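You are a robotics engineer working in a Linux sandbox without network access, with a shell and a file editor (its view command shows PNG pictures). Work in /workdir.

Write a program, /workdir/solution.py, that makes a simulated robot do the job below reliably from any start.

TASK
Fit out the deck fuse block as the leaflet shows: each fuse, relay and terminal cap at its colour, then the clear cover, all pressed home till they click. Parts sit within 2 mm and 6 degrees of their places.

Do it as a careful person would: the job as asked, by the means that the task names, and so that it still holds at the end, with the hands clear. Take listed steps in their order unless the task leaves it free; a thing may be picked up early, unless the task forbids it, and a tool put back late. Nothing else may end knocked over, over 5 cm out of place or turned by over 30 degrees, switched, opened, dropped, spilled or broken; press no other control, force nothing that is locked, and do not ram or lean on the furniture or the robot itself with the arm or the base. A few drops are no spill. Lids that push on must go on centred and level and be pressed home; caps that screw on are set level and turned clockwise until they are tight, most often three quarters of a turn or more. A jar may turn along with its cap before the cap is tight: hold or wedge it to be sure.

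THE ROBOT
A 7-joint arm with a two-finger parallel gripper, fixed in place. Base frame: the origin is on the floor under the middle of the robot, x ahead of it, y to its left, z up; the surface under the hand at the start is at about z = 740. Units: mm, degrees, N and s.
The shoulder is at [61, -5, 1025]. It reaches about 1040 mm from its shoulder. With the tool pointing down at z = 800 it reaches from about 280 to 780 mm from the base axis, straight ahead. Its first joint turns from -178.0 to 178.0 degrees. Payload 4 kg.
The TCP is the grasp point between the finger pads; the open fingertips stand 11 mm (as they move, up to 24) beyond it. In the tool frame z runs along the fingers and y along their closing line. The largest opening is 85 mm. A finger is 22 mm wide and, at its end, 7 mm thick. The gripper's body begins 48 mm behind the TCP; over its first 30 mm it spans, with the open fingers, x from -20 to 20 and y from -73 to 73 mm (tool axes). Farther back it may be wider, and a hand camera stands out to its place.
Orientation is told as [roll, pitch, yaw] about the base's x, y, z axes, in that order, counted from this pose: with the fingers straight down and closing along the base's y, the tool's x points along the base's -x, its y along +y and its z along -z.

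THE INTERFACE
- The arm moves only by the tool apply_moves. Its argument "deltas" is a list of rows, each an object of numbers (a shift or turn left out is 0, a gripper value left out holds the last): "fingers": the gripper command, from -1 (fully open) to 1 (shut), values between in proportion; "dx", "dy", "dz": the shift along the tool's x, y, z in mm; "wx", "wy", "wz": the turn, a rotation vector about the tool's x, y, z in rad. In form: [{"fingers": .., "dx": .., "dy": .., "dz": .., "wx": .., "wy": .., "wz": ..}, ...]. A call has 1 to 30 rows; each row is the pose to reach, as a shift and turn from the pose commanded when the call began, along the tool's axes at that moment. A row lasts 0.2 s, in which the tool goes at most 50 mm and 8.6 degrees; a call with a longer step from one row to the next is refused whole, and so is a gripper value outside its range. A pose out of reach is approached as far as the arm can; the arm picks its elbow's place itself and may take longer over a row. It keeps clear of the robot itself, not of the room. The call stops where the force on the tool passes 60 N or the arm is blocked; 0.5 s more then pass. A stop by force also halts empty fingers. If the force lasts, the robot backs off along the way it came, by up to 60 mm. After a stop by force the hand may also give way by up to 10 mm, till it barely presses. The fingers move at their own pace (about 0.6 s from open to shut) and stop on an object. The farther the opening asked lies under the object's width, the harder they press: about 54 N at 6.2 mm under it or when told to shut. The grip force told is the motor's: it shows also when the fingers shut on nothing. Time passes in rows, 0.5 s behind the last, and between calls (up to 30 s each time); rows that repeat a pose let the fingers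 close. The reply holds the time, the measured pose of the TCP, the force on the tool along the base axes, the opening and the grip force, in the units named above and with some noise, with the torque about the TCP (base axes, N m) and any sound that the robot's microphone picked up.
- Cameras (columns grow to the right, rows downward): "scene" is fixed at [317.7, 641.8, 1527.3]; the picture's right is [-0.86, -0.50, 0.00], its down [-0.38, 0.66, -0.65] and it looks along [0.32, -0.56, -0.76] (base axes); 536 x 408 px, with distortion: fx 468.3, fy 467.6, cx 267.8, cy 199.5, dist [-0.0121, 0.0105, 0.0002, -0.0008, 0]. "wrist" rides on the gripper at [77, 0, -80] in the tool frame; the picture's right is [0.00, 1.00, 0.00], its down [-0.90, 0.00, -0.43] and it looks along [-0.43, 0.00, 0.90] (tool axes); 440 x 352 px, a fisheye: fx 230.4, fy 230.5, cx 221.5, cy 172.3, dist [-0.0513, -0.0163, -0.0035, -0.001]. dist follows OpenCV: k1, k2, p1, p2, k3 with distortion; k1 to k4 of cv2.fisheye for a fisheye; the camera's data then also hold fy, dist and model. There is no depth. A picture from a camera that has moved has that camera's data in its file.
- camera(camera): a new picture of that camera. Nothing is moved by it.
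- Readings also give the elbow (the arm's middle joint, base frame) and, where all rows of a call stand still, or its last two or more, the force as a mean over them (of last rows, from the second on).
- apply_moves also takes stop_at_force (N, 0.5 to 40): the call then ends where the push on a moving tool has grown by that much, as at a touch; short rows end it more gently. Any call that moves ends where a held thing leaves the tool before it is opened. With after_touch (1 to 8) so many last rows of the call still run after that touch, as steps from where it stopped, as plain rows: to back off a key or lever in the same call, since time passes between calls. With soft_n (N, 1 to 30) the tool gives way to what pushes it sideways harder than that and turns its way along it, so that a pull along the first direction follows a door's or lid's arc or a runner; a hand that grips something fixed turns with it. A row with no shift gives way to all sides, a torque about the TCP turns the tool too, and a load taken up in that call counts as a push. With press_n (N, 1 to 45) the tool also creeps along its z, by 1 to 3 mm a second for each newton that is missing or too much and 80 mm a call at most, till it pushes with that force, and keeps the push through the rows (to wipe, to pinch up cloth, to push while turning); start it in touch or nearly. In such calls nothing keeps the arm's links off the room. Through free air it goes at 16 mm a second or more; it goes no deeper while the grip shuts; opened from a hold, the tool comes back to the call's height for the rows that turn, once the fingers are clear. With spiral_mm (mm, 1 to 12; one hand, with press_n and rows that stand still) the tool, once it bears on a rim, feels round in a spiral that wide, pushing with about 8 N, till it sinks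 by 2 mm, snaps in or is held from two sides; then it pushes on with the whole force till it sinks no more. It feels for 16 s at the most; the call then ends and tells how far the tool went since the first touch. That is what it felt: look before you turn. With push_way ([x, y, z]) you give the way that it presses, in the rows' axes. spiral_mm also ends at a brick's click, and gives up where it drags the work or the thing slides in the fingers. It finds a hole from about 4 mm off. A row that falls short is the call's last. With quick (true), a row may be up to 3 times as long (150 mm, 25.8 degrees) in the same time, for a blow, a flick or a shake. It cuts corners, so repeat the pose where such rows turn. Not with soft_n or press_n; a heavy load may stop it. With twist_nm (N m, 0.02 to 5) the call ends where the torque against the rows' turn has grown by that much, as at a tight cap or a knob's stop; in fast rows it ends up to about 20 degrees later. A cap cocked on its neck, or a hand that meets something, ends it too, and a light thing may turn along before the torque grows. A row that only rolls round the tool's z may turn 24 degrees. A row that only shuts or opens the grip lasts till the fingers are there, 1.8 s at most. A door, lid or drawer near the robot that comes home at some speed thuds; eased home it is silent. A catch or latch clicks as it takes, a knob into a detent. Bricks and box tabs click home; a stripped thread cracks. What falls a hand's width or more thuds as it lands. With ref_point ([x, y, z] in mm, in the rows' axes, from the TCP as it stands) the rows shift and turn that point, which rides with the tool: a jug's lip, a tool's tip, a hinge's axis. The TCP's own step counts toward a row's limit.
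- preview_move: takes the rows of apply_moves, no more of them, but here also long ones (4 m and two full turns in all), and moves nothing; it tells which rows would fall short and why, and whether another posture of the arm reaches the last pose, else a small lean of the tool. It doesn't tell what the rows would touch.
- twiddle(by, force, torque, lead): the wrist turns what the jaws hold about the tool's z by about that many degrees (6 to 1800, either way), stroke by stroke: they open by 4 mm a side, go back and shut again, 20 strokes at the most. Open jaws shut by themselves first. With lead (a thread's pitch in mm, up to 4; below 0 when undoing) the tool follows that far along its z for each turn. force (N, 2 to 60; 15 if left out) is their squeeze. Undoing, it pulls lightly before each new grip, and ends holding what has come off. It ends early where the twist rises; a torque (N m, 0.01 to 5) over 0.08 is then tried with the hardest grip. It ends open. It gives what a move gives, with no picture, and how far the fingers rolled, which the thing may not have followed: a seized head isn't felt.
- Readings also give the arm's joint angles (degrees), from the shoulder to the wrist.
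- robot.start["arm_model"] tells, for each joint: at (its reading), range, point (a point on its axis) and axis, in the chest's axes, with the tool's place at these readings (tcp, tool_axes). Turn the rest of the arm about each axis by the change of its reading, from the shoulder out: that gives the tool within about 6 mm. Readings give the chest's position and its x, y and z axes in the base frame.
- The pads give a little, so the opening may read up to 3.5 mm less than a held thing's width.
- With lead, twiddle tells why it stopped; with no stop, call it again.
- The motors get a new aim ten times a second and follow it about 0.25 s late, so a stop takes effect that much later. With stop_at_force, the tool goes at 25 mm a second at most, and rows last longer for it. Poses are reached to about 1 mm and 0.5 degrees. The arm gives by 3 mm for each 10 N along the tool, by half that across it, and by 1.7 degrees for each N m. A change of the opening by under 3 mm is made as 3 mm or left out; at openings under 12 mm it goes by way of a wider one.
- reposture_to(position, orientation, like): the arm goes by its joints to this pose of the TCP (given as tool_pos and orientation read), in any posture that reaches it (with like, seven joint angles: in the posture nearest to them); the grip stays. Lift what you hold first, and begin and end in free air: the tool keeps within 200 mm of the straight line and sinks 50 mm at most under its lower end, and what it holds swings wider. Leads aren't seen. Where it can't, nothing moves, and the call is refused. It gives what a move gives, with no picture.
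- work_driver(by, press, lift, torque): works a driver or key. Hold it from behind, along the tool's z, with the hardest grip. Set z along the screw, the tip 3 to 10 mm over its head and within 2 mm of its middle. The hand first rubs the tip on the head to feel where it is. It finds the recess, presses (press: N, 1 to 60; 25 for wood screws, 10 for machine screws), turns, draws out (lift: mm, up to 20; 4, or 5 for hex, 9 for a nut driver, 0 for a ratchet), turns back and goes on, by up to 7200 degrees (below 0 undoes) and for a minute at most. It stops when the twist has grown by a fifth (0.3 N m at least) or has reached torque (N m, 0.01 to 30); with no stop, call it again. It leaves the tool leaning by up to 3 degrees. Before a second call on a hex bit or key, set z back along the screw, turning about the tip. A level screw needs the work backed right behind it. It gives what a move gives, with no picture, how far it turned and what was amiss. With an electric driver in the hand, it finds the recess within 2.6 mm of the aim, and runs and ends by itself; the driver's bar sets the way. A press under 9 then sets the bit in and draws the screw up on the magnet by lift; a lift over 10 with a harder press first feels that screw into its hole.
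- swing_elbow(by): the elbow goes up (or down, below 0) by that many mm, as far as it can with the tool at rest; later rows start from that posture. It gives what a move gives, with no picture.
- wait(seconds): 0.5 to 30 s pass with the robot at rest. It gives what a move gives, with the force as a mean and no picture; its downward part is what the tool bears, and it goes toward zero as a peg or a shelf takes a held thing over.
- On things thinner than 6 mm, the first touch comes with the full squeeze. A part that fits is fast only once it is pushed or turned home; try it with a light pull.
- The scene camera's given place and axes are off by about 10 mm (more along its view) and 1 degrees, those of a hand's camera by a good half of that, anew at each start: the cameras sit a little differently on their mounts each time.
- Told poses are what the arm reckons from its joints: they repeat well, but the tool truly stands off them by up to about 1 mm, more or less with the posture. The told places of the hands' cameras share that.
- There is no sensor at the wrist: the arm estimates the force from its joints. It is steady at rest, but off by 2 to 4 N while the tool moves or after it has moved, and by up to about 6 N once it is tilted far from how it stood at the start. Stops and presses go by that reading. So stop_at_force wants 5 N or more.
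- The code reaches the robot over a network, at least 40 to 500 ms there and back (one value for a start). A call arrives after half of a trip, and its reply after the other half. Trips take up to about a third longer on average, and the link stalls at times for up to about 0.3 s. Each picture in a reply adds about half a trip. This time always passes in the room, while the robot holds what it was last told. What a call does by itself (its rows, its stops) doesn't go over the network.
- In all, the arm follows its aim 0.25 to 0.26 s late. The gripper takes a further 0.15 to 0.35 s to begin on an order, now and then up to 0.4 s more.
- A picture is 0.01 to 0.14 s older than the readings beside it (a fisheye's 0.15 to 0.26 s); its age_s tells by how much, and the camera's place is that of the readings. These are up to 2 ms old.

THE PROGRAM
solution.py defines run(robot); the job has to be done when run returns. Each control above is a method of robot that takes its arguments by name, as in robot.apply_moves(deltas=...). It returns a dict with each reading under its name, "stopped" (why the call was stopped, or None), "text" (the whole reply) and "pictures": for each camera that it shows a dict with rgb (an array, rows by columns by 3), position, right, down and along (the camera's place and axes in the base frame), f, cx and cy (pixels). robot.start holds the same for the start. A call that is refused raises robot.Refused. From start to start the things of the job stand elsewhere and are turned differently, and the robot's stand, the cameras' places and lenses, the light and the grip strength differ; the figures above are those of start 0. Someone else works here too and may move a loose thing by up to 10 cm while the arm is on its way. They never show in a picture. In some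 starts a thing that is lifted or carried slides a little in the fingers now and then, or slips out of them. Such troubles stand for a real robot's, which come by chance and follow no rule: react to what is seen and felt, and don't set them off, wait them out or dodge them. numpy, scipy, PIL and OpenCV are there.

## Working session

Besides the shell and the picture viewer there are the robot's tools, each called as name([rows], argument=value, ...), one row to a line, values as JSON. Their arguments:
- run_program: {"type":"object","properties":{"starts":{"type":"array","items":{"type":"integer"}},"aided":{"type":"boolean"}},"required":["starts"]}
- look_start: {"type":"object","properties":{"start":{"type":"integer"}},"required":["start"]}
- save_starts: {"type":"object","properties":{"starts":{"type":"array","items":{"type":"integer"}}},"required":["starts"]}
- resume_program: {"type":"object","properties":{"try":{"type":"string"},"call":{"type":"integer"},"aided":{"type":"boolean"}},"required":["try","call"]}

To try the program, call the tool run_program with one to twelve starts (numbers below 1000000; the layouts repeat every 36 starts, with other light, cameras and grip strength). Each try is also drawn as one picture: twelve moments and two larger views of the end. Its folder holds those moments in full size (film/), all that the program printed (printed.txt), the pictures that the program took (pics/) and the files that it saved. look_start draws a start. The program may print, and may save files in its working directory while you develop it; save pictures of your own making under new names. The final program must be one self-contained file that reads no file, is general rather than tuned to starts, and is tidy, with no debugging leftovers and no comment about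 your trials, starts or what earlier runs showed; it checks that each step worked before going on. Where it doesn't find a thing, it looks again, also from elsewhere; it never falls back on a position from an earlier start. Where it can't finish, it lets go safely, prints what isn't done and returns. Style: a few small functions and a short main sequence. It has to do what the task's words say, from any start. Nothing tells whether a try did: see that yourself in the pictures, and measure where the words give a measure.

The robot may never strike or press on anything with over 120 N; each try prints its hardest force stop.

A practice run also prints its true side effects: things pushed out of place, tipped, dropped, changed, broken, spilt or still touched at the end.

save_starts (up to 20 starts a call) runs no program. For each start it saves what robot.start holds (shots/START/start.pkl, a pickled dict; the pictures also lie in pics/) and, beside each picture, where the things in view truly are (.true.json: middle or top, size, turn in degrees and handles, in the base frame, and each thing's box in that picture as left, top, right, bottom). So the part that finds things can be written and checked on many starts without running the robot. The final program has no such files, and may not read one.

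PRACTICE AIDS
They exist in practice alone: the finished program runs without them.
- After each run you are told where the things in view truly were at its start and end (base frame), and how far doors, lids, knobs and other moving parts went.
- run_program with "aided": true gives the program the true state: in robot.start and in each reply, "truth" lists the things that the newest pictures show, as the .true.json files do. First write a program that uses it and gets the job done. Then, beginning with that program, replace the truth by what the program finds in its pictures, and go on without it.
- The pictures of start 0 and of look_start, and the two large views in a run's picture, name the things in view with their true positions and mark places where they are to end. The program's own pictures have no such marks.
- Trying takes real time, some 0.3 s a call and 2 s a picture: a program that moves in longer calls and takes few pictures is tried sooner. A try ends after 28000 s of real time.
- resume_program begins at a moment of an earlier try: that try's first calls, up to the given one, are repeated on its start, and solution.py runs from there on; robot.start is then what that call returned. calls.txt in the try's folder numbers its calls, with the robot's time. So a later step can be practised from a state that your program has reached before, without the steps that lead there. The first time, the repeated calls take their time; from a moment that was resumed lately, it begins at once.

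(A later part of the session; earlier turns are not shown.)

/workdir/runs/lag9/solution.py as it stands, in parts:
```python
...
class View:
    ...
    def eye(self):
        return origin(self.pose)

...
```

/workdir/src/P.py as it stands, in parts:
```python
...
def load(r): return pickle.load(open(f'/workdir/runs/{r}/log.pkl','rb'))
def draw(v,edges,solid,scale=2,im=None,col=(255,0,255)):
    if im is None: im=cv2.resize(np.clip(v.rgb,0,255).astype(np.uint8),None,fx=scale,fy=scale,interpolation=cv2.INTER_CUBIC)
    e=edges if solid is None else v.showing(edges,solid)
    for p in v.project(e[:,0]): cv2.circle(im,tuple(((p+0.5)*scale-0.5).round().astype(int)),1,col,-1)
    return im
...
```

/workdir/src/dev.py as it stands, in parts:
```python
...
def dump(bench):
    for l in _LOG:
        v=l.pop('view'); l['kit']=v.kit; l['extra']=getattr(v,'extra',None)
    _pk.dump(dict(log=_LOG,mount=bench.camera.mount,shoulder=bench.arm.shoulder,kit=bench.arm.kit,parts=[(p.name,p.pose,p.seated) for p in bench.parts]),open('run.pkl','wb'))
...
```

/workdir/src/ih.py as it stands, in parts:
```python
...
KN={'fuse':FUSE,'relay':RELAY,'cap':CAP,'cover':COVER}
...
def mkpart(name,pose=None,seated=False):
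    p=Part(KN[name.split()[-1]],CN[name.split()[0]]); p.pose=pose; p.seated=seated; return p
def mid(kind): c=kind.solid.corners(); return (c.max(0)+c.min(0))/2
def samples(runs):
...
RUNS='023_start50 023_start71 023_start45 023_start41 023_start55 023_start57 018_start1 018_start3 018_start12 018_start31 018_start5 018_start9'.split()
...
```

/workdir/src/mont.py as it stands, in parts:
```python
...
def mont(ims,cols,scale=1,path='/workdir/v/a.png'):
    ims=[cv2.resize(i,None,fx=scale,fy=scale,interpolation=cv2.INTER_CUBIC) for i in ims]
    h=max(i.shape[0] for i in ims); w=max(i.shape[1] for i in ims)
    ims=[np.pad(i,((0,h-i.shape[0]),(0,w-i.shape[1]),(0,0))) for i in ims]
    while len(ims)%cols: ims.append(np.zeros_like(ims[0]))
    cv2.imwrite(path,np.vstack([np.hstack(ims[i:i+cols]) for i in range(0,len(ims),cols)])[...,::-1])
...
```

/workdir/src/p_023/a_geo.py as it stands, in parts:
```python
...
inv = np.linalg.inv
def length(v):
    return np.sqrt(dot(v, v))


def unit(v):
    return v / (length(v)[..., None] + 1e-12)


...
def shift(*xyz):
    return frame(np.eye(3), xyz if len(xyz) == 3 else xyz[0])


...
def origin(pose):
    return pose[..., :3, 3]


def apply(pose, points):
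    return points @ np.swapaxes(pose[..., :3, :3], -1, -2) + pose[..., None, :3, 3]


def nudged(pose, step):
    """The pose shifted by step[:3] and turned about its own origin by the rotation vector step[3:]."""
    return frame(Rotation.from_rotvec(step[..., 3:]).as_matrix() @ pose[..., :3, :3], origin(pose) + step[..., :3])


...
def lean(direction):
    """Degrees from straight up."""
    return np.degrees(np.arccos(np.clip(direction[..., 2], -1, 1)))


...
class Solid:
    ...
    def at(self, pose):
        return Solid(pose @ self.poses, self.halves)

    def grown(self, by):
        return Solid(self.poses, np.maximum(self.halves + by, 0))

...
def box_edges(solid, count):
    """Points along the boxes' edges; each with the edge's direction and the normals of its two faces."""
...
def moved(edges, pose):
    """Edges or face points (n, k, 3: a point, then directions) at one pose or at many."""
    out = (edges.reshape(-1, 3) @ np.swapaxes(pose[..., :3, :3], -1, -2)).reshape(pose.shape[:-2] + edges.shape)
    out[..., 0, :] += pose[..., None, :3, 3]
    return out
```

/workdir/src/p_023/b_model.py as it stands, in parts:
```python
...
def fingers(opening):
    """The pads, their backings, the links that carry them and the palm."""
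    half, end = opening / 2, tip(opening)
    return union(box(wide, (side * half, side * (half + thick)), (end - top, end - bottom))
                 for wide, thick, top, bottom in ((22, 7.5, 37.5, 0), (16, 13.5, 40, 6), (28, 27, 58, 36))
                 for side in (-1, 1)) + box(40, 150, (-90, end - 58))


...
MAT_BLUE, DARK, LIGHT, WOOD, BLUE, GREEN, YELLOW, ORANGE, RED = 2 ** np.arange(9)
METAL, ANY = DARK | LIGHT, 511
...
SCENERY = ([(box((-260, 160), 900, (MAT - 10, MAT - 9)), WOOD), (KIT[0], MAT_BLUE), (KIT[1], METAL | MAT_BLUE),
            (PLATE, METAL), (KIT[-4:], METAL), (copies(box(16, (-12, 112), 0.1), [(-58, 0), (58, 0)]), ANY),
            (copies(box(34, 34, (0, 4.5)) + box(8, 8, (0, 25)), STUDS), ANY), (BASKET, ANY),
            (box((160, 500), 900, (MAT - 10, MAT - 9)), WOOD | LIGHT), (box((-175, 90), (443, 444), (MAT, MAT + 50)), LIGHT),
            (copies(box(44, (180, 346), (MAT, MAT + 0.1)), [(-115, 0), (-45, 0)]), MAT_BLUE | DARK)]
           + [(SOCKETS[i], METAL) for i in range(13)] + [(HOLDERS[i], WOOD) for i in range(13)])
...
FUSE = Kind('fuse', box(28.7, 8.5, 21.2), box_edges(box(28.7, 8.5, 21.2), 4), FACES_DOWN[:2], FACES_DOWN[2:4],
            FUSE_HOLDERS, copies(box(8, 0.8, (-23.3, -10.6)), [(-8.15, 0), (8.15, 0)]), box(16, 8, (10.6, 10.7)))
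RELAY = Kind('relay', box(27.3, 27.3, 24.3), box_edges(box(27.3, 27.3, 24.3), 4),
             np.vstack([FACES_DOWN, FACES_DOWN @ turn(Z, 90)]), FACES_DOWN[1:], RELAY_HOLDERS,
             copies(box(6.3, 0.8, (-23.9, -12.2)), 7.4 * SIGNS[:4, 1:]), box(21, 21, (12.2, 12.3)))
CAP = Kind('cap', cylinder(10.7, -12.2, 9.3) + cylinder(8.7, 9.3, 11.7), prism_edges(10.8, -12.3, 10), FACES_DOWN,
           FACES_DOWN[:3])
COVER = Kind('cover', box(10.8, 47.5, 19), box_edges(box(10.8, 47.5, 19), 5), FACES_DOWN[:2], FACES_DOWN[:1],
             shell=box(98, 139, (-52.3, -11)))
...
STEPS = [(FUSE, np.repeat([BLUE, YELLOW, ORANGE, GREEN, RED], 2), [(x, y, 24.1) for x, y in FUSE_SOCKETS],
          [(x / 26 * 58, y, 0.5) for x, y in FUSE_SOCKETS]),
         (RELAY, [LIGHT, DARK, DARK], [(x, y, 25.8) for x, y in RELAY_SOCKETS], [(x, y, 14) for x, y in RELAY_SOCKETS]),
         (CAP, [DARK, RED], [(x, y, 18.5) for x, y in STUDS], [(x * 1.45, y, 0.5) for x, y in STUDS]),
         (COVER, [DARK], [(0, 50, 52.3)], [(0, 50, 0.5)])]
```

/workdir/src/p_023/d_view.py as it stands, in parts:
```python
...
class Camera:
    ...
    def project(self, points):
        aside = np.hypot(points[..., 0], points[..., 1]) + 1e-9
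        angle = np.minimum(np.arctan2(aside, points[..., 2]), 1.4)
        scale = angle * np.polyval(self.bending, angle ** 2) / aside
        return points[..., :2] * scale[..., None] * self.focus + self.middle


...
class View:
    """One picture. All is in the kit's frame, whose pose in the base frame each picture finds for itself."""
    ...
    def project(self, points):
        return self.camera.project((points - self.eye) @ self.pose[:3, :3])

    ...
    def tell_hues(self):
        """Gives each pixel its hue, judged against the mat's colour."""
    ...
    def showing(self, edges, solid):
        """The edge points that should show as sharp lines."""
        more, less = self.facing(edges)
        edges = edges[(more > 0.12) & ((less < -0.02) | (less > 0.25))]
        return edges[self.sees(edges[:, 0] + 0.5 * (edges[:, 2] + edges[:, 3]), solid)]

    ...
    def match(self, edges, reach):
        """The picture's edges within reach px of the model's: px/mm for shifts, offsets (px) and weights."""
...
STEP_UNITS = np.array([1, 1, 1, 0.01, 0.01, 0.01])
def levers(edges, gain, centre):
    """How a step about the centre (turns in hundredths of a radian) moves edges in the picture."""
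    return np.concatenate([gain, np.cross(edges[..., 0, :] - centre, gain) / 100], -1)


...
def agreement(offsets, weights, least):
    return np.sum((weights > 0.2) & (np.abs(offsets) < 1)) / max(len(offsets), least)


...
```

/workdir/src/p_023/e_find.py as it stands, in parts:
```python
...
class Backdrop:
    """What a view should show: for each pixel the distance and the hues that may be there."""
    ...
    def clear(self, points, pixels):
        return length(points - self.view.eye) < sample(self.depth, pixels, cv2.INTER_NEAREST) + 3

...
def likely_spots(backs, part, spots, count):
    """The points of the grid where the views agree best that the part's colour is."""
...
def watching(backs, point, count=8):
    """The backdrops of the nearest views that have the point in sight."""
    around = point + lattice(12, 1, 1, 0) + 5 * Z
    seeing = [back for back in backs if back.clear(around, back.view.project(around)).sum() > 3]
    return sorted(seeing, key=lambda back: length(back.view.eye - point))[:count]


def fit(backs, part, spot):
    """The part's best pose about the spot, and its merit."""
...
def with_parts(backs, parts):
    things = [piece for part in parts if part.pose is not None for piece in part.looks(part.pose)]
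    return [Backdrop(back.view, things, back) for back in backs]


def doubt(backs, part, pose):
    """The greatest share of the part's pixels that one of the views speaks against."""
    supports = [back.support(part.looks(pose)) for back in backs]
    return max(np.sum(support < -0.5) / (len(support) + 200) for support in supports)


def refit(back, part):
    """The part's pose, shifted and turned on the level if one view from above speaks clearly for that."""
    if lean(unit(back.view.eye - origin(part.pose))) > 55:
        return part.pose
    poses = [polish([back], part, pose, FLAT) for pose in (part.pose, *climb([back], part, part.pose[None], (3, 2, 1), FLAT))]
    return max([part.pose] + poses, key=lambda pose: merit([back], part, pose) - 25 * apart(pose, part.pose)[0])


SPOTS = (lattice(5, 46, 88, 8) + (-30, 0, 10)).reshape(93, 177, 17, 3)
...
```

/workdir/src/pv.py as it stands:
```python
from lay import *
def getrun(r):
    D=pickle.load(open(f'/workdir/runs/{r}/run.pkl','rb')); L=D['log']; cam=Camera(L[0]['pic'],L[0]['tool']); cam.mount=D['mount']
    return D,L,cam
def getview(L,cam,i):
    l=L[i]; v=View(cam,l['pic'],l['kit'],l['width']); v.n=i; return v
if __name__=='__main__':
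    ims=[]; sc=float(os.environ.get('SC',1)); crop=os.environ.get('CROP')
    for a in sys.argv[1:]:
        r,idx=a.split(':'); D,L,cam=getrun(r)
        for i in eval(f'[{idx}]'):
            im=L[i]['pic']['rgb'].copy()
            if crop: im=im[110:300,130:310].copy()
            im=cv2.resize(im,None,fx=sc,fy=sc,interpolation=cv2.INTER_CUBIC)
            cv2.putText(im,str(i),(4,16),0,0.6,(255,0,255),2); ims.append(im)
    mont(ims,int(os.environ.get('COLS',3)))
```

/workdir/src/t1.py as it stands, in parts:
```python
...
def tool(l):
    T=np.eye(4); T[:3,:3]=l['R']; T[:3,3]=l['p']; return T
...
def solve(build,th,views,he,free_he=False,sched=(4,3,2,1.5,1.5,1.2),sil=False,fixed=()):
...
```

```bash
cd /workdir/src; export OMP_NUM_THREADS=1; cat > mkih.py <<'E'
from ih import *
out=[]
for s in samples(RUNS):
    b=s['back']; v=b.view
    out.append(dict(r=s['r'],i=s['i'],name=s['part'].name,pose=s['pose'],stage=s['stage'],true=s['true'],tilt=s['tilt'],width=s['width'],depth=b.depth.astype(np.float16),hues=b.hues,vh=v.hues))
pickle.dump(out,open('/workdir/v/ih.pkl','wb'))
E
python mkih.py; cat >> ih.py <<'E'
def cached():
    R={}
    for s in pickle.load(open('/workdir/v/ih.pkl','rb')):
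        if s['r'] not in R: R={s['r']:getrun(s['r'])}
        D,L,cam=R[s['r']]; l=L[s['i']]; v=View(cam,l['pic'],l['kit'],l['width']+5); v.hues=s['vh']
        b=Backdrop(v,[]); b.depth=s['depth'].astype(np.float32); b.hues=s['hues']
        s['back']=b; s['part']=mkpart(s['name']); yield s
E
cat > t37.py <<'E'
from ih import *
def blade_edges(pins):
    rows=[]
    for pose,(w,_,h) in zip(pins.poses,pins.halves):
        for y in (Y,-Y):
            rows+=[[origin(pose)+(s*w,0,t*h),Z,s*X,y] for s in (-1,1) for t in (-0.6,0.2)]
            rows+=[[origin(pose)+(t*w,0,-h),X,-Z,y] for t in (-0.4,0.4)]
    return np.reshape(rows,(-1,4,3))
for k in (FUSE,RELAY,CAP,COVER): k.lines=np.vstack([k.edges,blade_edges(k.pins)])
SP=np.array([1.2,3.5,7])
def in_hand(back,part,pose):
    view=back.view; T=view.tool[:3,:3]; kind=part.kind
    basis=np.kron(np.eye(2),T)[:,[0,2,4]]*SP
    res=[]
    for q in itertools.product([0,-2,2],[0,-0.6,0.6,1.2,1.8],[0,-1.5,1.5,-3,3]):
        q=np.array(q,float)
        for reach in (2.5,1.5,1.25):
            p=nudged(pose,basis@q*STEP_UNITS)
            e=view.showing(moved(kind.lines,p),kind.body.grown(-0.2).at(p))
            gain,off,w=view.match(e,reach)
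            rows=levers(e,gain,origin(p))@basis
            ww=2*w*(1-0.95*(unit(gain)@T[:,1])**2)/(1+(off/reach)**2*2)
            if reach>1.3: q=q+np.linalg.solve(rows.T*ww@rows+np.eye(3),rows.T*ww@off-q)
        sc=np.sum(np.minimum(2*w,1)*np.exp(-(off/0.7)**2)-0.4)
        res.append((sc,q@q,p,q,agreement(off,w,10)))
    return res
if __name__=='__main__':
  out=[]
  for s in cached():
    if s['stage']>1: continue
    part,back,pose=s['part'],s['back'],s['pose']; T=back.view.tool[:3,:3]
    t=time.time(); res=in_hand(back,part,pose)
    out.append(dict(r=s['r'],i=s['i'],name=s['name'],stage=s['stage'],pose=pose,true=s['true'],tilt=s['tilt'],T=T,res=res,t=time.time()-t,width=s['width']))
  pickle.dump(out,open('/workdir/v/ihres.pkl','wb'))
E
time python t37.py
cat > t40.py <<'E'
from ih import *
out=pickle.load(open('/workdir/v/ihres.pkl','rb')); K=float(sys.argv[1]); E={}
for s in out:
    if s['r'].endswith('45') and s['i']>45: continue
    kind=mkpart(s['name']).kind; T=s['T']
    b=max(s['res'],key=lambda r:r[0]-K*r[1]); r0=s['res'][0]
    def e(p):
        d=apply(p,mid(kind)[None])[0]-s['true']; a=lean(p[:3,2])-s['tilt']
        return np.r_[d@unit(np.cross(T[:,1],Z)),d[2],a]
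    e0,eb=e(s['pose']),e(b[2]); E.setdefault(kind.name,[]).append(np.r_[e0,eb,b[4]])
    if max(abs(e0[0]),abs(eb[0]))>1.7 or max(abs(e0[1]),abs(eb[1]))>2.2 or max(abs(e0[2]),abs(eb[2]))>3.5:
        print(s['r'][-2:],s['i'],s['name'],s['stage'],'e0',e0.round(1),'eb',eb.round(1),'sc',round(r0[0],1),round(b[0],1),b[3].round(1),'ag',round(b[4],2))
for k,v in E.items(): v=np.array(v); print(k,len(v),'rms',np.sqrt((v[:,:6]**2).mean(0)),'agree',np.percentile(v[:,6],[0,2,10,50]))
print(np.mean([s['t'] for s in out]))
E
python t40.py 0.5
```

```text
50 58 orange fuse 0 e0 [ -2.3  -0.2 -11.9] eb [-3.5 -4.  -9.2] sc 4.8 8.8 [0.8 1.1 0.7] ag 0.81
50 83 green fuse 0 e0 [2.1 2.1 0. ] eb [ 1.1 -1.5  0.1] sc 2.8 13.9 [0.4 1.1 0. ] ag 0.97
50 88 red fuse 0 e0 [-0.5  2.1 -4.9] eb [-4.1 -0.1  0.9] sc 1.9 6.2 [1.2 1.  1.5] ag 0.83
50 92 black relay 1 e0 [-0.2 -0.3  0.1] eb [ 2.3 -1.6  0.8] sc 3.4 8.1 [-0.3  0.8 -0.2] ag 0.81
50 123 clear cover 0 e0 [ 1.  -0.4  0.1] eb [-1.1  1.3  3.7] sc 4.5 6.7 [ 0.9 -0.4  0.9] ag 0.71
50 129 clear cover 0 e0 [ 0.1 -0.1 -2.8] eb [-2.   0.5  1.8] sc 3.4 5.0 [ 0.4 -0.1  1.1] ag 0.76
50 141 clear cover 0 e0 [ 0.8  1.1 -0.8] eb [-2.2  2.1  2.9] sc 3.5 6.2 [ 1.3 -0.3  0.9] ag 0.84
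50 147 clear cover 0 e0 [ 0.2 -0.4 -0.8] eb [-2.7  1.6  2.5] sc 4.8 7.8 [ 1.4 -0.6  0.8] ag 0.88
50 153 clear cover 0 e0 [0.1 2.9 0.1] eb [-0.3 -0.1  0.3] sc -0.9 4.0 [ 0.4  0.9 -0.1] ag 0.64
50 165 clear cover 0 e0 [ 0.6 -0.1 -0.9] eb [-2.4  1.4  2.9] sc 7.0 9.3 [ 1.3 -0.4  0.9] ag 0.92
71 55 orange fuse 0 e0 [ 2.6  0.4 -7.7] eb [ 0.7 -3.6 -7.7] sc -2.8 0.7 [1.2 1.2 0.1] ag 0.59
71 56 orange fuse 1 e0 [  0.8  -0.2 -17. ] eb [  0.8  -2.5 -11.3] sc -3.5 -0.0 [ 0.3  0.7 -1.4] ag 0.5
71 67 orange fuse 0 e0 [0.1 7.3 0.1] eb [0.1 1.  0.3] sc -6.9 6.2 [ 0.   1.8 -0.1] ag 0.88
71 77 green fuse 0 e0 [-1.2  3.7 -3.7] eb [-2.5  2.6  1.4] sc -1.5 1.4 [0.3 0.4 1.3] ag 0.62
71 79 green fuse 1 e0 [-0.4 -0.4  0.3] eb [-2.  -0.3  0.7] sc 3.9 5.3 [ 0.7 -0.4  0.2] ag 0.83
71 96 black relay 1 e0 [-0.2  0.9  0.1] eb [-0.1 -0.   3.9] sc 1.8 4.9 [-0.4  0.2 -1. ] ag 0.79
71 104 clear cover 0 e0 [-0.3  0.6  0.1] eb [ 1.1 -0.5  3.8] sc -1.9 1.6 [-0.1  0.3 -0.9] ag 0.74
45 37 yellow fuse 0 e0 [ 0.3  2.4 -0.8] eb [ 0.9 -0.3 -0.7] sc 4.6 8.1 [-0.5  0.8  0.1] ag 0.82
45 42 yellow fuse 1 e0 [ 4.2  2.  -4.8] eb [4.4 1.3 5.5] sc 3.8 10.8 [ 0.1  0.3 -2.6] ag 1.0
41 33 blue fuse 1 e0 [-0.7 -0.2  0.2] eb [-2.1 -1.   1.1] sc 1.4 3.9 [ 0.4  0.5 -0.2] ag 0.83
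41 35 blue fuse 0 e0 [-1.9 -1.3  0.3] eb [-0.6 -0.8  1.3] sc 0.8 1.6 [-1.3 -0.1  0.3] ag 0.57
41 43 yellow fuse 0 e0 [ 0.5 -0.1 -0.3] eb [-0.4 -1.9  6.6] sc 4.7 9.0 [0.1 0.5 1.9] ag 0.86
41 53 yellow fuse 0 e0 [ 0.5 -0.9 -0.4] eb [ 0.1 -6.6  1.2] sc -0.0 3.0 [ 0.5  1.6 -0.5] ag 0.68
41 72 red fuse 1 e0 [ 2.2  3.1 -0.9] eb [ 0.1  0.9 -0.6] sc 0.6 4.4 [-0.1  0.9  0.1] ag 0.79
41 87 black cap 0 e0 [ 1.5 -0.4  0.1] eb [ 0.2 -1.3  3.6] sc -7.4 -4.3 [ 1.   0.3 -0.9] ag 0.34
41 89 red cap 0 e0 [-0.2 -1.2  0. ] eb [ 0.2 -2.4  0.6] sc -2.1 0.2 [-0.3  0.3 -0.1] ag 0.46
41 91 clear cover 0 e0 [-0.5 -0.4  0.2] eb [ 0.8 -0.7  4.5] sc 1.5 4.3 [ 0.2  0.1 -1.1] ag 0.69
55 28 blue fuse 0 e0 [-0.3  0.6  0.2] eb [-1.6  1.2  3.7] sc 7.9 7.9 [ 0.7 -0.2  0.9] ag 0.93
55 30 blue fuse 1 e0 [1.2 0.4 0.2] eb [ 2.1 -0.7  8. ] sc 1.7 4.9 [-0.6  0.3 -2. ] ag 0.83
55 47 orange fuse 0 e0 [-0.  -0.2 -0.8] eb [-1.  -1.1  4. ] sc 2.9 5.5 [0.4 0.3 1.2] ag 0.72
55 49 green fuse 0 e0 [-0.3  0.5 -0.8] eb [-2.1  1.8  1.9] sc 9.0 9.5 [ 1.2 -0.4  0.8] ag 0.96
55 64 black relay 0 e0 [-1.1  0.3 -0.8] eb [-3.2  1.4  1.3] sc -0.4 2.9 [ 1.5 -0.3  0.6] ag 0.72
55 71 black relay 0 e0 [ 0.2 -0.5 -0.9] eb [-1.   1.6  7.6] sc -1.1 1.7 [ 0.3 -0.6  2.2] ag 0.62
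55 82 clear cover 0 e0 [0.  4.9 0.1] eb [ 1.1 -1.4  3.3] sc -7.6 5.3 [-0.6  1.8 -0.8] ag 0.8
57 31 blue fuse 1 e0 [-1.9  3.3 -0.9] eb [ 1.2 -0.5 -0.1] sc 0.3 5.4 [0.9 1.4 0.2] ag 0.79
57 73 green fuse 1 e0 [0.5 0.9 0.4] eb [1.6 0.5 3.7] sc 8.7 9.8 [-0.7 -0.1 -0.8] ag 0.94
57 87 red fuse 0 e0 [-0.8  4.3  0.1] eb [-0.3  0.4  0.3] sc 0.9 5.7 [-0.4  1.1 -0.1] ag 0.91
t3 67 red fuse 0 e0 [-0.6  0.7 -0.9] eb [-0.6  2.4  1.9] sc 1.2 2.4 [-0.3 -0.5  0.7] ag 0.64
12 30 blue fuse 1 e0 [ 0.1 -0.5  0.2] eb [-0.8 -1.2  6.6] sc 5.4 8.2 [ 0.3  0.5 -1.6] ag 0.78
12 32 blue fuse 0 e0 [-0.6 -0.4  0.1] eb [-0.6 -1.1  7. ] sc 3.0 4.5 [-0.6  0.2  1.7] ag 0.86
12 37 yellow fuse 1 e0 [0.1 0.7 0.2] eb [1.3 1.  4.6] sc 4.7 6.8 [-0.3 -0.2 -1.2] ag 0.92
12 44 yellow fuse 1 e0 [-0.3  2.4 -0.8] eb [-0.2  1.2  1.3] sc 2.0 4.1 [-0.6  0.3 -0.6] ag 0.83
12 50 orange fuse 0 e0 [-0.5  2.3 -0.8] eb [-0.2 -1.6 -0.4] sc -5.5 7.4 [-0.2  1.1 -0.1] ag 0.78
12 85 clear cover 0 e0 [-0.  -0.4  0.2] eb [-1.4  0.2  4.1] sc -4.3 -0.4 [-0.1 -0.1  1. ] ag 0.51
31 45 yellow fuse 1 e0 [-1.5  0.2  0.2] eb [-1.9  0.5  0.9] sc 6.5 6.6 [ 0.1 -0.1  0.2] ag 0.95
31 55 green fuse 0 e0 [-0.5  2.7  0.2] eb [-1.5  2.2  1.5] sc 3.2 6.3 [0.7 0.1 0.4] ag 0.71
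31 74 grey relay 1 e0 [ 0.4 -0.6 -0.9] eb [0.5 1.4 6.8] sc 1.9 4.3 [-0.7 -0.5 -2. ] ag 0.7
31 81 black relay 1 e0 [-0.1  0.9 -0.9] eb [-4.8 -2.2  1. ] sc 2.1 4.1 [ 1.   1.6 -0.5] ag 0.92
31 97 red cap 0 e0 [-0.5 -0.7  0.1] eb [-1.3 -2.9  3.7] sc -6.2 -1.9 [ 0.6  0.6 -0.9] ag 0.45
31 99 clear cover 0 e0 [ 0.5 -0.   0.1] eb [ 1.9 -0.7  4.7] sc 4.2 7.2 [ 0.2  0.2 -1.1] ag 0.87
t5 52 green fuse 0 e0 [ 0.2  0.3 -0.6] eb [-1.1  2.8  5. ] sc -2.1 4.3 [ 0.5 -0.7  1.6] ag 0.72
t5 82 black relay 0 e0 [ 0.2  0.1 -0.7] eb [-0.7  3.1  0.2] sc 3.7 6.4 [ 0.9 -0.9 -0.2] ag 0.78
t5 88 black relay 0 e0 [-0.8  0.8 -3.8] eb [-1.   0.8 -2.1] sc 0.8 2.7 [ 0.3 -0.  -0.5] ag 0.69
t9 55 green fuse 0 e0 [-0.4 -0.5 -0.7] eb [-2.3  0.5  1.1] sc 3.6 5.0 [ 1.4 -0.3  0.6] ag 0.75
t9 71 red fuse 0 e0 [-2.  0. -1.] eb [-1.4 -1.4 -0.7] sc 2.0 3.3 [-0.5  0.4 -0.1] ag 0.69
fuse 158 rms [0.83 1.14 2.   0.99 1.26 2.27] agree [0.41 0.59 0.68 0.85]
relay 62 rms [0.57 0.63 0.9  1.05 1.08 1.83] agree [0.53 0.56 0.63 0.75]
cap 18 rms [0.68 0.68 0.22 0.59 1.23 2.06] agree [0.24 0.26 0.31 0.41]
cover 18 rms [0.53 1.44 0.82 1.49 1.16 2.98] agree [0.51 0.54 0.62 0.75]
0.11386149308898232
real	0m32.947s
user	0m31.634s
sys	0m1.280s
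```

```bash
cd /workdir
grep -h -E "^  (down|at|lifted) " runs/023_*/dev.txt | grep -v None | grep -E "[a-z]{4} [a-z]" | head -20; grep -c "on top" runs/023_*/dev.txt runs/018_*/dev.txt; for r in 023_start41 023_start55 023_start57 023_start71 023_start50 018_start1 018_start3 018_start12 018_start31; do python - $r <<'E'
import re,sys
out=[];k=None
for l in open(f'runs/{sys.argv[1]}/dev.txt'):
    if l.startswith('=='): k=l.split()[2]; st=' st 0' in l
    m=re.match(r'  down +\[(.*?)\] \[(.*?)\] lag \[(.*?)\] F \[(.*?)\]',l)
    if m and st and k in('fuse','relay'): out.append(f"{k[0]}{float(m[1].split()[2]):.1f}/{float(m[4].split()[2]):.0f}")
print(sys.argv[1],' '.join(out[:22]))
E
done
```

```text
runs/023_start41/dev.txt:1
runs/023_start45/dev.txt:7
runs/023_start50/dev.txt:11
runs/023_start55/dev.txt:1
runs/023_start57/dev.txt:0
runs/023_start71/dev.txt:0
runs/018_start1/dev.txt:0
runs/018_start12/dev.txt:0
runs/018_start3/dev.txt:0
runs/018_start31/dev.txt:0
runs/018_start5/dev.txt:0
runs/018_start9/dev.txt:0
023_start41 f6.4/9 f5.1/6 f6.6/10 f9.1/14 f5.9/8 f5.7/9 f5.9/10 f6.4/6 f6.8/9 r8.1/10 r9.4/14 r9.6/13
023_start55 f5.8/7 f6.4/6 f7.5/8 f5.6/9 f6.0/5 f6.1/8 f2.1/1 f6.3/8 f9.3/11 f6.2/9 r8.6/10 r8.7/13 r9.2/11
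023_start57 f9.5/12 f6.2/5 f9.2/8 f5.8/5 f6.1/7 f6.2/7 f5.5/6 f5.7/4 f11.6/16 f9.9/10 r8.0/6 r8.7/10 r9.4/8
023_start71 f6.1/7 f5.4/7 f5.5/6 f6.0/7 f13.5/18 f12.7/17 f13.6/22 f13.3/19 f13.4/19 f13.0/19 f11.7/16 f11.0/18 f11.3/18 f12.0/17 f5.6/6 f16.2/27 f16.2/27 f9.7/15 f6.6/6 f6.4/7 f6.8/8 r9.3/13
023_start50 f6.0/7 f9.6/12 f6.0/8 f5.9/7 f13.3/16 f2.3/1 f6.6/6 f10.0/10 f5.7/8 f7.3/9 f6.9/6 f9.4/8 r8.9/9 r9.4/12 r9.6/9
018_start1 f5.3/7 f9.0/13 f5.9/8 f5.9/9 f6.9/8 f6.7/8 f5.8/9 f5.7/6 f6.6/8 f5.4/8 r7.2/8 r9.7/14 r9.3/12 r10.6/17 r9.6/14 r12.1/17 r12.1/18 r12.0/18 r0.2/4 r8.2/10 r8.2/13
018_start3 f6.4/6 f5.9/6 f6.6/8 f6.0/5 f5.8/8 f9.5/13 f9.3/9 f5.9/7 f6.3/8 f9.8/11 r8.9/10 r9.0/10 r10.4/12 r9.4/10 r8.7/8 r8.3/9 r8.4/6
018_start12 f6.4/8 f6.1/8 f7.2/8 f6.7/6 f6.7/6 f7.8/9 f6.2/7 f9.6/12 f6.5/9 f6.1/6 r9.1/12 r9.5/11 r8.7/8
018_start31 f6.3/8 f9.5/10 f6.6/7 f5.4/7 f6.6/10 f9.9/13 f5.9/8 f8.2/8 f6.3/8 f5.9/8 r8.7/11 r8.9/12 r8.4/10 r8.1/8
```

```bash
cd /workdir; grep -B14 -A4 "on top" runs/023_start55/dev.txt | cut -c1-170; echo ------; grep -B14 -A4 "on top" runs/023_start41/dev.txt | cut -c1-170; grep -h -i "force" runs/0[12]*/dev.txt | grep -v "^TROUBLE" | head -8 | cut -c1-200
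```

```text
  down     [-0.3  0.1  6.1] [-0.4 -0.2  0. ] lag [-0.3 -0.2  4.3] F [-2. -0.  8.] w 29.2 5
  press    [-0.5  0.3  4.6] [-0.5 -0.5  0. ] lag [ 1.8 -0.5 10. ] F [-4. -1. 15.] w 29.2 5
  press    [-0.7  0.1  0.9] [-0.5 -0.8 -0.1] lag [ 3.9 -1.1 13.5] F [ 1.  0. 21.] w 29.2 6

== green fuse [-115.  299.    1.] st 0 cost 1 w 8.9 4.5 sl 1 0 [-26. 100.  24.] t 406 pic 48
confirm [ 0.18 -0.21  1.15] 0.0
  at       [ 0.1 -0.3 -0.2] [0.1 0.4 0.3] lag [-0.2 -0.4 -0.1] F [0. 2. 1.] w 17.5 None
  shut     [0.2 0.  0.1] [-0.2  0.2  0.2] lag [-0.1 -0.1  0.2] F [0. 1. 2.] w 8.8
  lifted   [0.3 0.7 0. ] [-0.1  0.  -0. ] lag [0.3 0.7 0. ] F [ 0.  1. -1.] w 8.8 None
  above    [ 0.6 -0.4 -0.7] [ 0.1  0.2 -0.1] lag [ 0.4 -0.4 -0.2] F [-0.  0.  0.] w 8.8 [0. 0.]
  down     [-0.6  0.   2.1] [-0.5  0.1 -0.1] lag [-0.2 -0.4 -0. ] F [-1. -1.  1.] w 8.8 6
  press    [-0.7  0.  -2. ] [-0.6 -0.4 -0.2] lag [ 2.1 -0.6  3.1] F [ 1. -1.  4.] w 8.8 6
  press    [-0.8  0.1 -4. ] [-0.7 -0.7 -0.2] lag [ 4.3 -0.8  8.3] F [ 2. -1. 12.] w 8.8 6

== on top green fuse
  top      [-0.2 -0.   0.8] [-0.2 -0.   0.3] lag [0.1 0.2 1.1] F [-2.  1.  2.] w 0.0 7
  press    [-0.2  0.2 -0.6] [-0.1 -0.2  0.2] lag [2.4 0.2 6.9] F [ 0.  1. 10.] w 0.0 7
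  press    [-0.3  0.2 -0.7] [-0.2 -0.5  0.2] lag [ 4.7 -0.  14. ] F [ 0.  1. 21.] w 0.0 7
  press    [-0.4  0.3 -0.8] [-0.3 -0.8  0.2] lag [ 7.  -0.2 21.1] F [-0.  1. 31.] w 0.0 7
------
  above    [ 0.4  0.2 -0. ] [-0.   0.2  0. ] lag [-1.7 -0.8 -2.5] F [-1. -2.  2.] w 29.1 [0. 0.]
  down     [-0.1 -0.   9.1] [-0.   0.1 -0.1] lag [-1.9 -0.9  4.6] F [-4. -2. 14.] w 29.1 3
  press    [-0.6 -0.1  5.1] [ 0.1 -0.5 -0.2] lag [-0.  -1.3  7.8] F [-2. -2. 18.] w 29.1 3
  press    [-1.1 -0.   3.8] [ 0.1 -1.  -0.2] lag [ 1.5 -1.5 12.5] F [-3. -1. 23.] w 29.1 3
  press    [-0.9  0.1 -0.1] [ 0.1 -0.9 -0.2] lag [ 2.6 -1.5 11.3] F [-4. -5. 22.] w 29.1 4

== orange fuse [-45. 263.   1.] st 0 cost 2 w 29.2 4.5 sl 1 0 [-26.   0.  24.] t 404 pic 54
confirm [-0.29  0.03  0.24] 0.0
  at       [-0.6  0.5  0.2] [ 0.1 -0.2  0.1] lag [-2.  -0.3 -1.4] F [-1. -0.  3.] w 37.6 None
  shut     [-0.6  0.5  0.3] [ 0.1 -0.2  0.1] lag [-2.  -0.3 -1.3] F [0. 0. 3.] w 29.1
  lifted   [-1.2 -1.  -1.6] [ 0.   0.4 -0.1] lag [-1.2 -1.  -1.6] F [-1. -2.  0.] w 29.1 None
TROUBLE stopped in row 6: the held thing left the tool; the commanded pose is now the measured one
missing [] 450

== on top orange fuse
  top      [ 2.3 -0.4  5.1] [-0.1 -0.6 -0.1] lag [ 2.4 -0.6  5.1] F [ 1. -2.  9.] w 0.0 4
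  press    [1.7 0.2 0.6] [-0.3 -0.6  0.2] lag [ 4.1 -0.7  7.8] F [ 1. -2. 13.] w 0.0 5

== orange fuse [-115.  263.    1.] st 0 cost 2 w 29.2 4.5 sl 1 0 [26. 50. 24.] t 464 pic 60
  down     [-1.2 -0.1  0.5] [-0.4  0.3 -0.1] F [-1. -1.  1.] w 29.2 [-1. -0.  2.] stopped in row 6: the force on the tool changed by as much as was asked; the commanded pose now lies on the row's line
  down     [-0.   0.2 13.6] [-0.2 -0.  -0. ] F [ 1.  0. -1.] w 29.2 [ 0. -0.  1.] stopped in row 4: the force on the tool changed by as much as was asked; the commanded pose now lies on the row's line
  down     [-0.8 -0.3  5.2] [ 0.1 -0.3 -0.2] F [0. 0. 1.] w 30.2 [-1. -0.  2.] stopped in row 6: the force on the tool changed by as much as was asked; the commanded pose now lies on the row's line, a
  at       [-1.8 -2.2 20. ] [ 0.4 -0.2 -0.1] lag [0. 0. 0.] F [-1.  1.  1.] w 38.5 stopped in row 4: the force on the tool changed by as much a
  down     [-0.5 -0.2  3.4] [ 0.1 -0.2  0.1] lag [0. 0. 0.] F [-1.  0.  1.] w 28.1 stopped in row 7: the force on the tool changed by as much a
  down     [ 0.2 -0.   2.4] [ 0.4 -0.  -0.1] lag [0. 0. 0.] F [1. 0. 1.] w 29.2 stopped in row 7: the force on the tool changed by as much a
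  down     [ 0.1 -1.5  3.3] [0.5 0.3 0.3] lag [0. 0. 0.] F [ 2. -1.  0.] w 30.2 stopped in row 8: the force on the tool changed by as much a
  at       [-0.8  2.6 12.1] [ 0.  -0.1  0.1] lag [0. 0. 0.] F [ 2. -3.  1.] w 37.1 stopped in row 6: the force on the tool changed by as much a
```

```bash
cd /workdir/src; export OMP_NUM_THREADS=1; cat > t41.py <<'E'
from ih import *
# doubt of seated parts in open-hand survey views
for r in sys.argv[1:]:
    D,L,cam=getrun(r); getview(L,cam,2).tell_hues(); worst={}
    for i,l in enumerate(L):
        if l['width']<80 or not any(q[2] for q in l['parts']): continue
        v=getview(L,cam,i); v.tell_hues(); back=Backdrop(v,SCENERY+[(v.fingers.grown(2),ANY)])
        parts=[mkpart(*q) for q in l['parts']]
        for j,p in enumerate(parts):
            if p.seated and watching([back],origin(p.pose)):
                d=doubt(with_parts([back],[o for o in parts if o is not p]),p,p.pose)
                worst.setdefault((j,p.name),[]).append((round(float(d),2),i))
    print(r,[(k[1],len(v),sorted(v)[-2:]) for k,v in worst.items() if max(v)[0]>0.12])
E
time python t41.py 023_start71 023_start57 023_start41 018_start9 023_start50
```

```text
023_start71 [('blue fuse', 10, [(0.18, 51), (0.21, 45)]), ('blue fuse', 9, [(0.25, 58), (0.27, 50)])]
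023_start57 [('blue fuse', 4, [(0.15, 39), (0.28, 58)]), ('blue fuse', 5, [(0.2, 56), (0.26, 80)]), ('yellow fuse', 4, [(0.15, 55), (0.25, 80)]), ('orange fuse', 2, [(0.08, 83), (0.13, 80)]), ('green fuse', 2, [(0.26, 80), (0.28, 83)]), ('green fuse', 2, [(0.06, 83), (0.16, 80)]), ('red fuse', 2, [(0.02, 83), (0.24, 80)])]
023_start41 [('blue fuse', 7, [(0.18, 39), (0.18, 40)]), ('blue fuse', 10, [(0.24, 57), (0.29, 56)])]
018_start9 [('blue fuse', 17, [(0.15, 84), (0.27, 96)]), ('blue fuse', 30, [(0.49, 85), (0.69, 88)]), ('yellow fuse', 26, [(0.46, 85), (0.52, 91)]), ('yellow fuse', 19, [(0.18, 89), (0.19, 88)]), ('orange fuse', 20, [(0.21, 88), (0.26, 91)]), ('orange fuse', 31, [(0.45, 90), (0.49, 88)]), ('green fuse', 20, [(0.28, 83), (0.43, 77)]), ('grey relay', 33, [(0.43, 75), (0.44, 83)]), ('green fuse', 20, [(0.21, 91), (0.22, 88)]), ('red fuse', 22, [(0.24, 89), (0.34, 90)]), ('red fuse', 22, [(0.44, 88), (0.5, 85)])]
023_start50 [('blue fuse', 46, [(0.79, 124), (0.79, 130)]), ('blue fuse', 48, [(0.56, 169), (0.58, 175)]), ('green fuse', 41, [(0.42, 138), (0.44, 150)]), ('green fuse', 37, [(0.16, 162), (0.16, 174)]), ('red fuse', 38, [(0.53, 133), (0.53, 151)]), ('red fuse', 36, [(0.32, 166), (0.32, 174)])]
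real	0m19.842s
user	0m19.309s
sys	0m0.392s
```

```bash
cd /workdir/src; export OMP_NUM_THREADS=1; cat > t42.py <<'E'
from ih import *
def blade_edges(pins):
    rows=[]
    for pose,(w,_,h) in zip(pins.poses,pins.halves):
        for y in (Y,-Y):
            rows+=[[origin(pose)+(s*w,0,t*h),Z,s*X,y] for s in (-1,1) for t in (-0.5,0.3)]
            rows+=[[origin(pose)+(0,0,-h),X,-Z,y]]
    return np.reshape(rows,(-1,4,3))
def groups(L):
    g=[]
    for i,l in enumerate(L[:-1]):
        if l['width']>80 and i>27: g.append(i)
        else:
            if len(g)>=3: yield g
            g=[]
def cases(runs):
  for r in runs:
    D,L,cam=getrun(r); getview(L,cam,2).tell_hues(); seen=[]
    for g in groups(L):
        g=g[:4]; B=[]
        for i in g:
            v=getview(L,cam,i); v.tell_hues(); B.append(Backdrop(v,SCENERY+[(v.fingers.grown(2),ANY)]))
        nxt=min(g[-1]+1,len(L)-1)
        parts=[mkpart(*q) for q in L[nxt]['parts']]
        T={}
        for i in g:
            for t in L[i]['truth']:
                if t['name'].split()[-1] in KN: T[tuple(t['centre'])]=t
        look=np.mean([b.view.eye+b.view.pose[:3,2]*170 for b in B],0)
        for t in T.values():
            c=apply(inv(B[0].view.kit),np.array([t['centre']]))[0]
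            k=KN[t['name'].split()[-1]]
            home=any(length(apply(shift(*s),mid(k)[None])[0]-c)<2.5 for st in STEPS if st[0] is k for s in st[2]) or any(length(apply(h,mid(k)[None])[0]-c)<2.5 for h in k.holders)
            if length((c-look)[:2])<90 and not home and k is not COVER and not any(length(c-s)<1.5 for s in seen):
                seen.append(c)
                name=t['name'].split()[0]+' '+k.name
                mine=[p for p in parts if p.name==name]
                p=min(mine,key=lambda p:-1 if p.pose is None else length(origin(p.pose)-c))
                yield r,g,with_parts(B,[o for o in parts if o is not p]),p,c,t
if __name__=='__main__':
  old=merit; W=0
  def merit(backs,part,pose):
    s=old(backs,part,pose)
    if W and len(part.kind.pins.poses):
        for back in backs:
            e=back.view.showing(moved(blade_edges(part.kind.pins),pose),part.kind.body.at(pose))
            e=e[back.clear(e[:,0],back.view.project(e[:,0]))]
            if len(e):
                _,off,w=back.view.match(e,1.5); s+=W*np.sum(np.minimum(2*w,1)*np.exp(-(off/0.7)**2)-0.4)/len(backs)
    return s
  import P,pv,ih
  for r,g,B,p,c,t in cases(sys.argv[1:]):
    res=[]
    for W in (0,6):
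        fit.__globals__['merit']=merit
        sc,pose=max([fit(B,p,s) for s in likely_spots(B,p,SPOTS,3 if p.colour&(DARK|RED) else 1)]+[(-999,None)],key=lambda x:x[0])
        if pose is None: res.append('none'); continue
        tw=max(merit(watching(B,origin(pose)),p,pose@x) for x in p.kind.twins[1:] if x[2,2]<0.5)
        res.append(f"err {length(apply(pose,mid(p.kind)[None])[0]-c):.1f} {lean(pose[:3,2])-t['tilt']:.0f} sc {sc:.0f} twin {tw:.0f}")
    print(r[-2:],g[0],p.name,c.round(),t['tilt'],' | '.join(res),flush=True)
E
time python t42.py 023_start45 023_start50 023_start71 023_start41 023_start55 023_start57 018_start1 018_start12 018_start31
```

```text
45 45 yellow fuse [-44. 360. -10.] 90 err 0.2 0 sc 1168 twin 825 | err 0.2 0 sc 1180 twin 814
45 45 green fuse [-79. 290. -12.] 77 err 0.7 -1 sc 919 twin 736 | err 0.7 -1 sc 927 twin 724
45 45 green fuse [-37. 378. -19.] 90 err 0.5 0 sc 372 twin 147 | err 0.5 0 sc 374 twin 138
45 45 black relay [ 15. 404.  -9.] 90 err 0.8 0 sc 1372 twin 1135 | err 1.1 0 sc 1383 twin 1133
45 51 yellow fuse [-23.  48.  18.] 90 err 1.2 -1 sc 1189 twin 1159 | err 1.2 -1 sc 1199 twin 1152
45 57 yellow fuse [-26.  47.  20.] 118 err 12.9 -52 sc 919 twin 888 | err 12.9 -52 sc 919 twin 894
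45 63 yellow fuse [-26.  43.  27.] 124 err 0.9 -1 sc 1147 twin 1053 | err 0.9 -1 sc 1159 twin 1047
45 69 yellow fuse [-26.  65.  17.] 81 err 0.6 1 sc 1212 twin 1159 | err 0.6 1 sc 1217 twin 1154
45 75 yellow fuse [-29.  39.  27.] 132 err 0.6 -2 sc 1045 twin 947 | err 0.6 -2 sc 1049 twin 941
45 81 yellow fuse [-26.  59.  19.] 90 err 12.2 3 sc 1165 twin 1155 | err 0.5 -3 sc 1161 twin 1154
50 31 blue fuse [-144.   35.  -20.] 90 err 1.5 0 sc 1239 twin 771 | err 1.5 0 sc 1249 twin 752
50 48 yellow fuse [-144.  117.  -20.] 90 err 1.2 0 sc 1191 twin 720 | err 1.2 0 sc 1201 twin 699
50 59 orange fuse [-26.  13.  16.] 16 err 1.7 2 sc 1365 twin 679 | err 1.7 2 sc 1364 twin 668
50 99 black relay [  9. 260.  -9.] 90 err 1.5 0 sc 1577 twin 1432 | err 1.5 0 sc 1572 twin 1424
50 107 black relay [ 59. 285.  -5.] 107 err 1.6 1 sc 2066 twin 1794 | err 1.6 1 sc 2075 twin 1785
50 124 blue fuse [-24. -27.   4.] 90 err 5.1 -17 sc 196 twin 149 | err 5.1 -17 sc 193 twin 142
50 160 blue fuse [-22. -28.   4.] 90 err 9.0 -45 sc 160 twin 22 | err 9.0 -45 sc 160 twin 8
71 31 blue fuse [-145.   34.  -20.] 90 err 0.8 -0 sc 1146 twin 733 | err 0.8 -0 sc 1153 twin 712
71 44 orange fuse [-42.  71.  18.] 0 err 4.3 16 sc 583 twin 278 | err 4.3 16 sc 582 twin 273
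71 50 orange fuse [-34.  65.  15.] 32 err 0.6 -2 sc 910 twin 655 | err 0.6 -2 sc 907 twin 647
71 57 orange fuse [-132.  202.   -8.] 141 err 1.2 0 sc 631 twin 562 | err 1.2 0 sc 630 twin 562
41 38 yellow fuse [30. 74. 24.] 22 err 7.4 72 sc 1081 twin 932 | err 7.4 72 sc 1065 twin 923
41 46 yellow fuse [-145.  -37.   -9.] 90 err 0.9 0 sc 531 twin 484 | err 0.9 0 sc 521 twin 471
41 56 orange fuse [-27.  -1.  24.] 5 err 0.9 -1 sc 1444 twin 958 | err 0.9 -1 sc 1444 twin 950
55 34 yellow fuse [-37. 143. -10.] 36 err 0.3 2 sc 769 twin 648 | err 0.3 2 sc 768 twin 633
57 38 blue fuse [-158.  213.  -14.] 108 err 1.0 -1 sc 896 twin 616 | err 1.0 -1 sc 916 twin 597
57 38 red fuse [-150.  229.  -20.] 90 err 2.9 5 sc 770 twin 593 | err 2.9 5 sc 772 twin 572
57 55 yellow fuse [-145.  104.  -20.] 90 err 0.9 -3 sc 983 twin 669 | err 0.9 -3 sc 991 twin 651
57 80 red fuse [-144.   34.  -20.] 90 err 1.1 -2 sc 1188 twin 778 | err 1.1 -2 sc 1201 twin 760
t1 41 yellow fuse [-84. 288. -15.] 65 err 2.5 2 sc 842 twin 641 | err 2.5 2 sc 851 twin 626
t1 41 orange fuse [-121.  261.   -6.] 0 err 6.6 8 sc 511 twin 289 | err 6.6 8 sc 510 twin 280
t1 41 orange fuse [-51. 261.  -6.] 0 err 4.2 11 sc 509 twin 315 | err 4.2 11 sc 509 twin 305
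t1 41 green fuse [-122.  297.   -6.] 0 err 2.9 2 sc 595 twin 435 | err 2.9 2 sc 595 twin 423
t1 41 green fuse [-52. 297.  -6.] 0 err 6.9 19 sc 588 twin 457 | err 6.9 19 sc 587 twin 452
t1 41 red fuse [-120.  225.   -6.] 0 err 2.8 1 sc 579 twin 411 | err 2.8 1 sc 579 twin 404
t1 41 red fuse [-50. 225.  -6.] 0 err 4.6 1 sc 577 twin 371 | err 4.6 1 sc 577 twin 359
t1 47 yellow fuse [-77. 289. -15.] 65 err 1.1 3 sc 1006 twin 752 | err 1.1 3 sc 1017 twin 742
t1 77 black relay [-144.   39.   -6.] 0 err 0.7 1 sc 1396 twin 1046 | err 0.7 1 sc 1398 twin 1046
12 76 black cap [ -81. -223.  -12.] 0 err 1.1 0 sc 694 twin 528 | err 1.1 0 sc 694 twin 528
31 31 blue fuse [-146.  -24.  -20.] 90 err 1.6 -0 sc 1086 twin 656 | err 1.6 -0 sc 1092 twin 639
31 62 red fuse [-118.   76.  -20.] 90 err 1.8 -0 sc 1248 twin 798 | err 1.8 -0 sc 1254 twin 783
real	0m59.563s
user	0m59.505s
sys	0m0.450s
```

```bash
cd /workdir/src; export OMP_NUM_THREADS=1; cat > t43.py <<'E'
from t42 import *
want=[a.split(':') for a in sys.argv[1:]]; ims=[]
for rr,i in want:
  for r,g,B,p,c,t in cases([rr]):
    if g[0]!=int(i): continue
    sc,pose=max([fit(B,p,s) for s in likely_spots(B,p,SPOTS,3 if p.colour&(DARK|RED) else 1)]+[(-999,None)],key=lambda x:x[0])
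    print(r,g,p.name,c,t['tilt'],t['yaw'],sc,origin(pose),pose[:3,2],pose[:3,0])
    k=p.kind
    for b in B:
        v=b.view; e=moved(np.vstack([box_edges(k.body,8),box_edges(k.pins,4)]),pose)
        im=draw(v,e,k.solid.grown(-0.3).at(pose),scale=4); q=(v.project(c[None])[0]*4).astype(int)
        im=np.pad(im,((150,150),(150,150),(0,0)))[q[1]:q[1]+300,q[0]:q[0]+300]; ims.append(im)
    break
mont(ims,4)
E
python t43.py 023_start41:38 023_start71:44 023_start45:57 018_start1:41
```

```text
023_start41 [38, 39, 40, 41] yellow fuse [30.22 74.29 23.98] 22 90.0 1080.8729428442618 [30.37 74.47 27.9 ] [ 1.    0.02 -0.07] [-0.06 -0.08 -0.99]
023_start71 [44, 45, 46, 47] orange fuse [-41.55  71.34  17.88] 0 48.0 583.4958783125461 [-39.75  70.44  26.15] [-0.18  0.2   0.96] [ 0.72 -0.64  0.27]
023_start45 [57, 58, 59, 60] yellow fuse [-25.84  46.99  20.21] 118 -90.0 919.3795909846058 [-25.28  40.59  18.12] [-0.    0.92  0.4 ] [ 1.  0. -0.]
018_start1 [41, 42, 43, 44] yellow fuse [-83.55 288.08 -15.23] 65 2.0 842.0947446171368 [-88.4  287.26 -10.61] [-0.87 -0.31  0.39] [-0.27  0.95  0.13]
```

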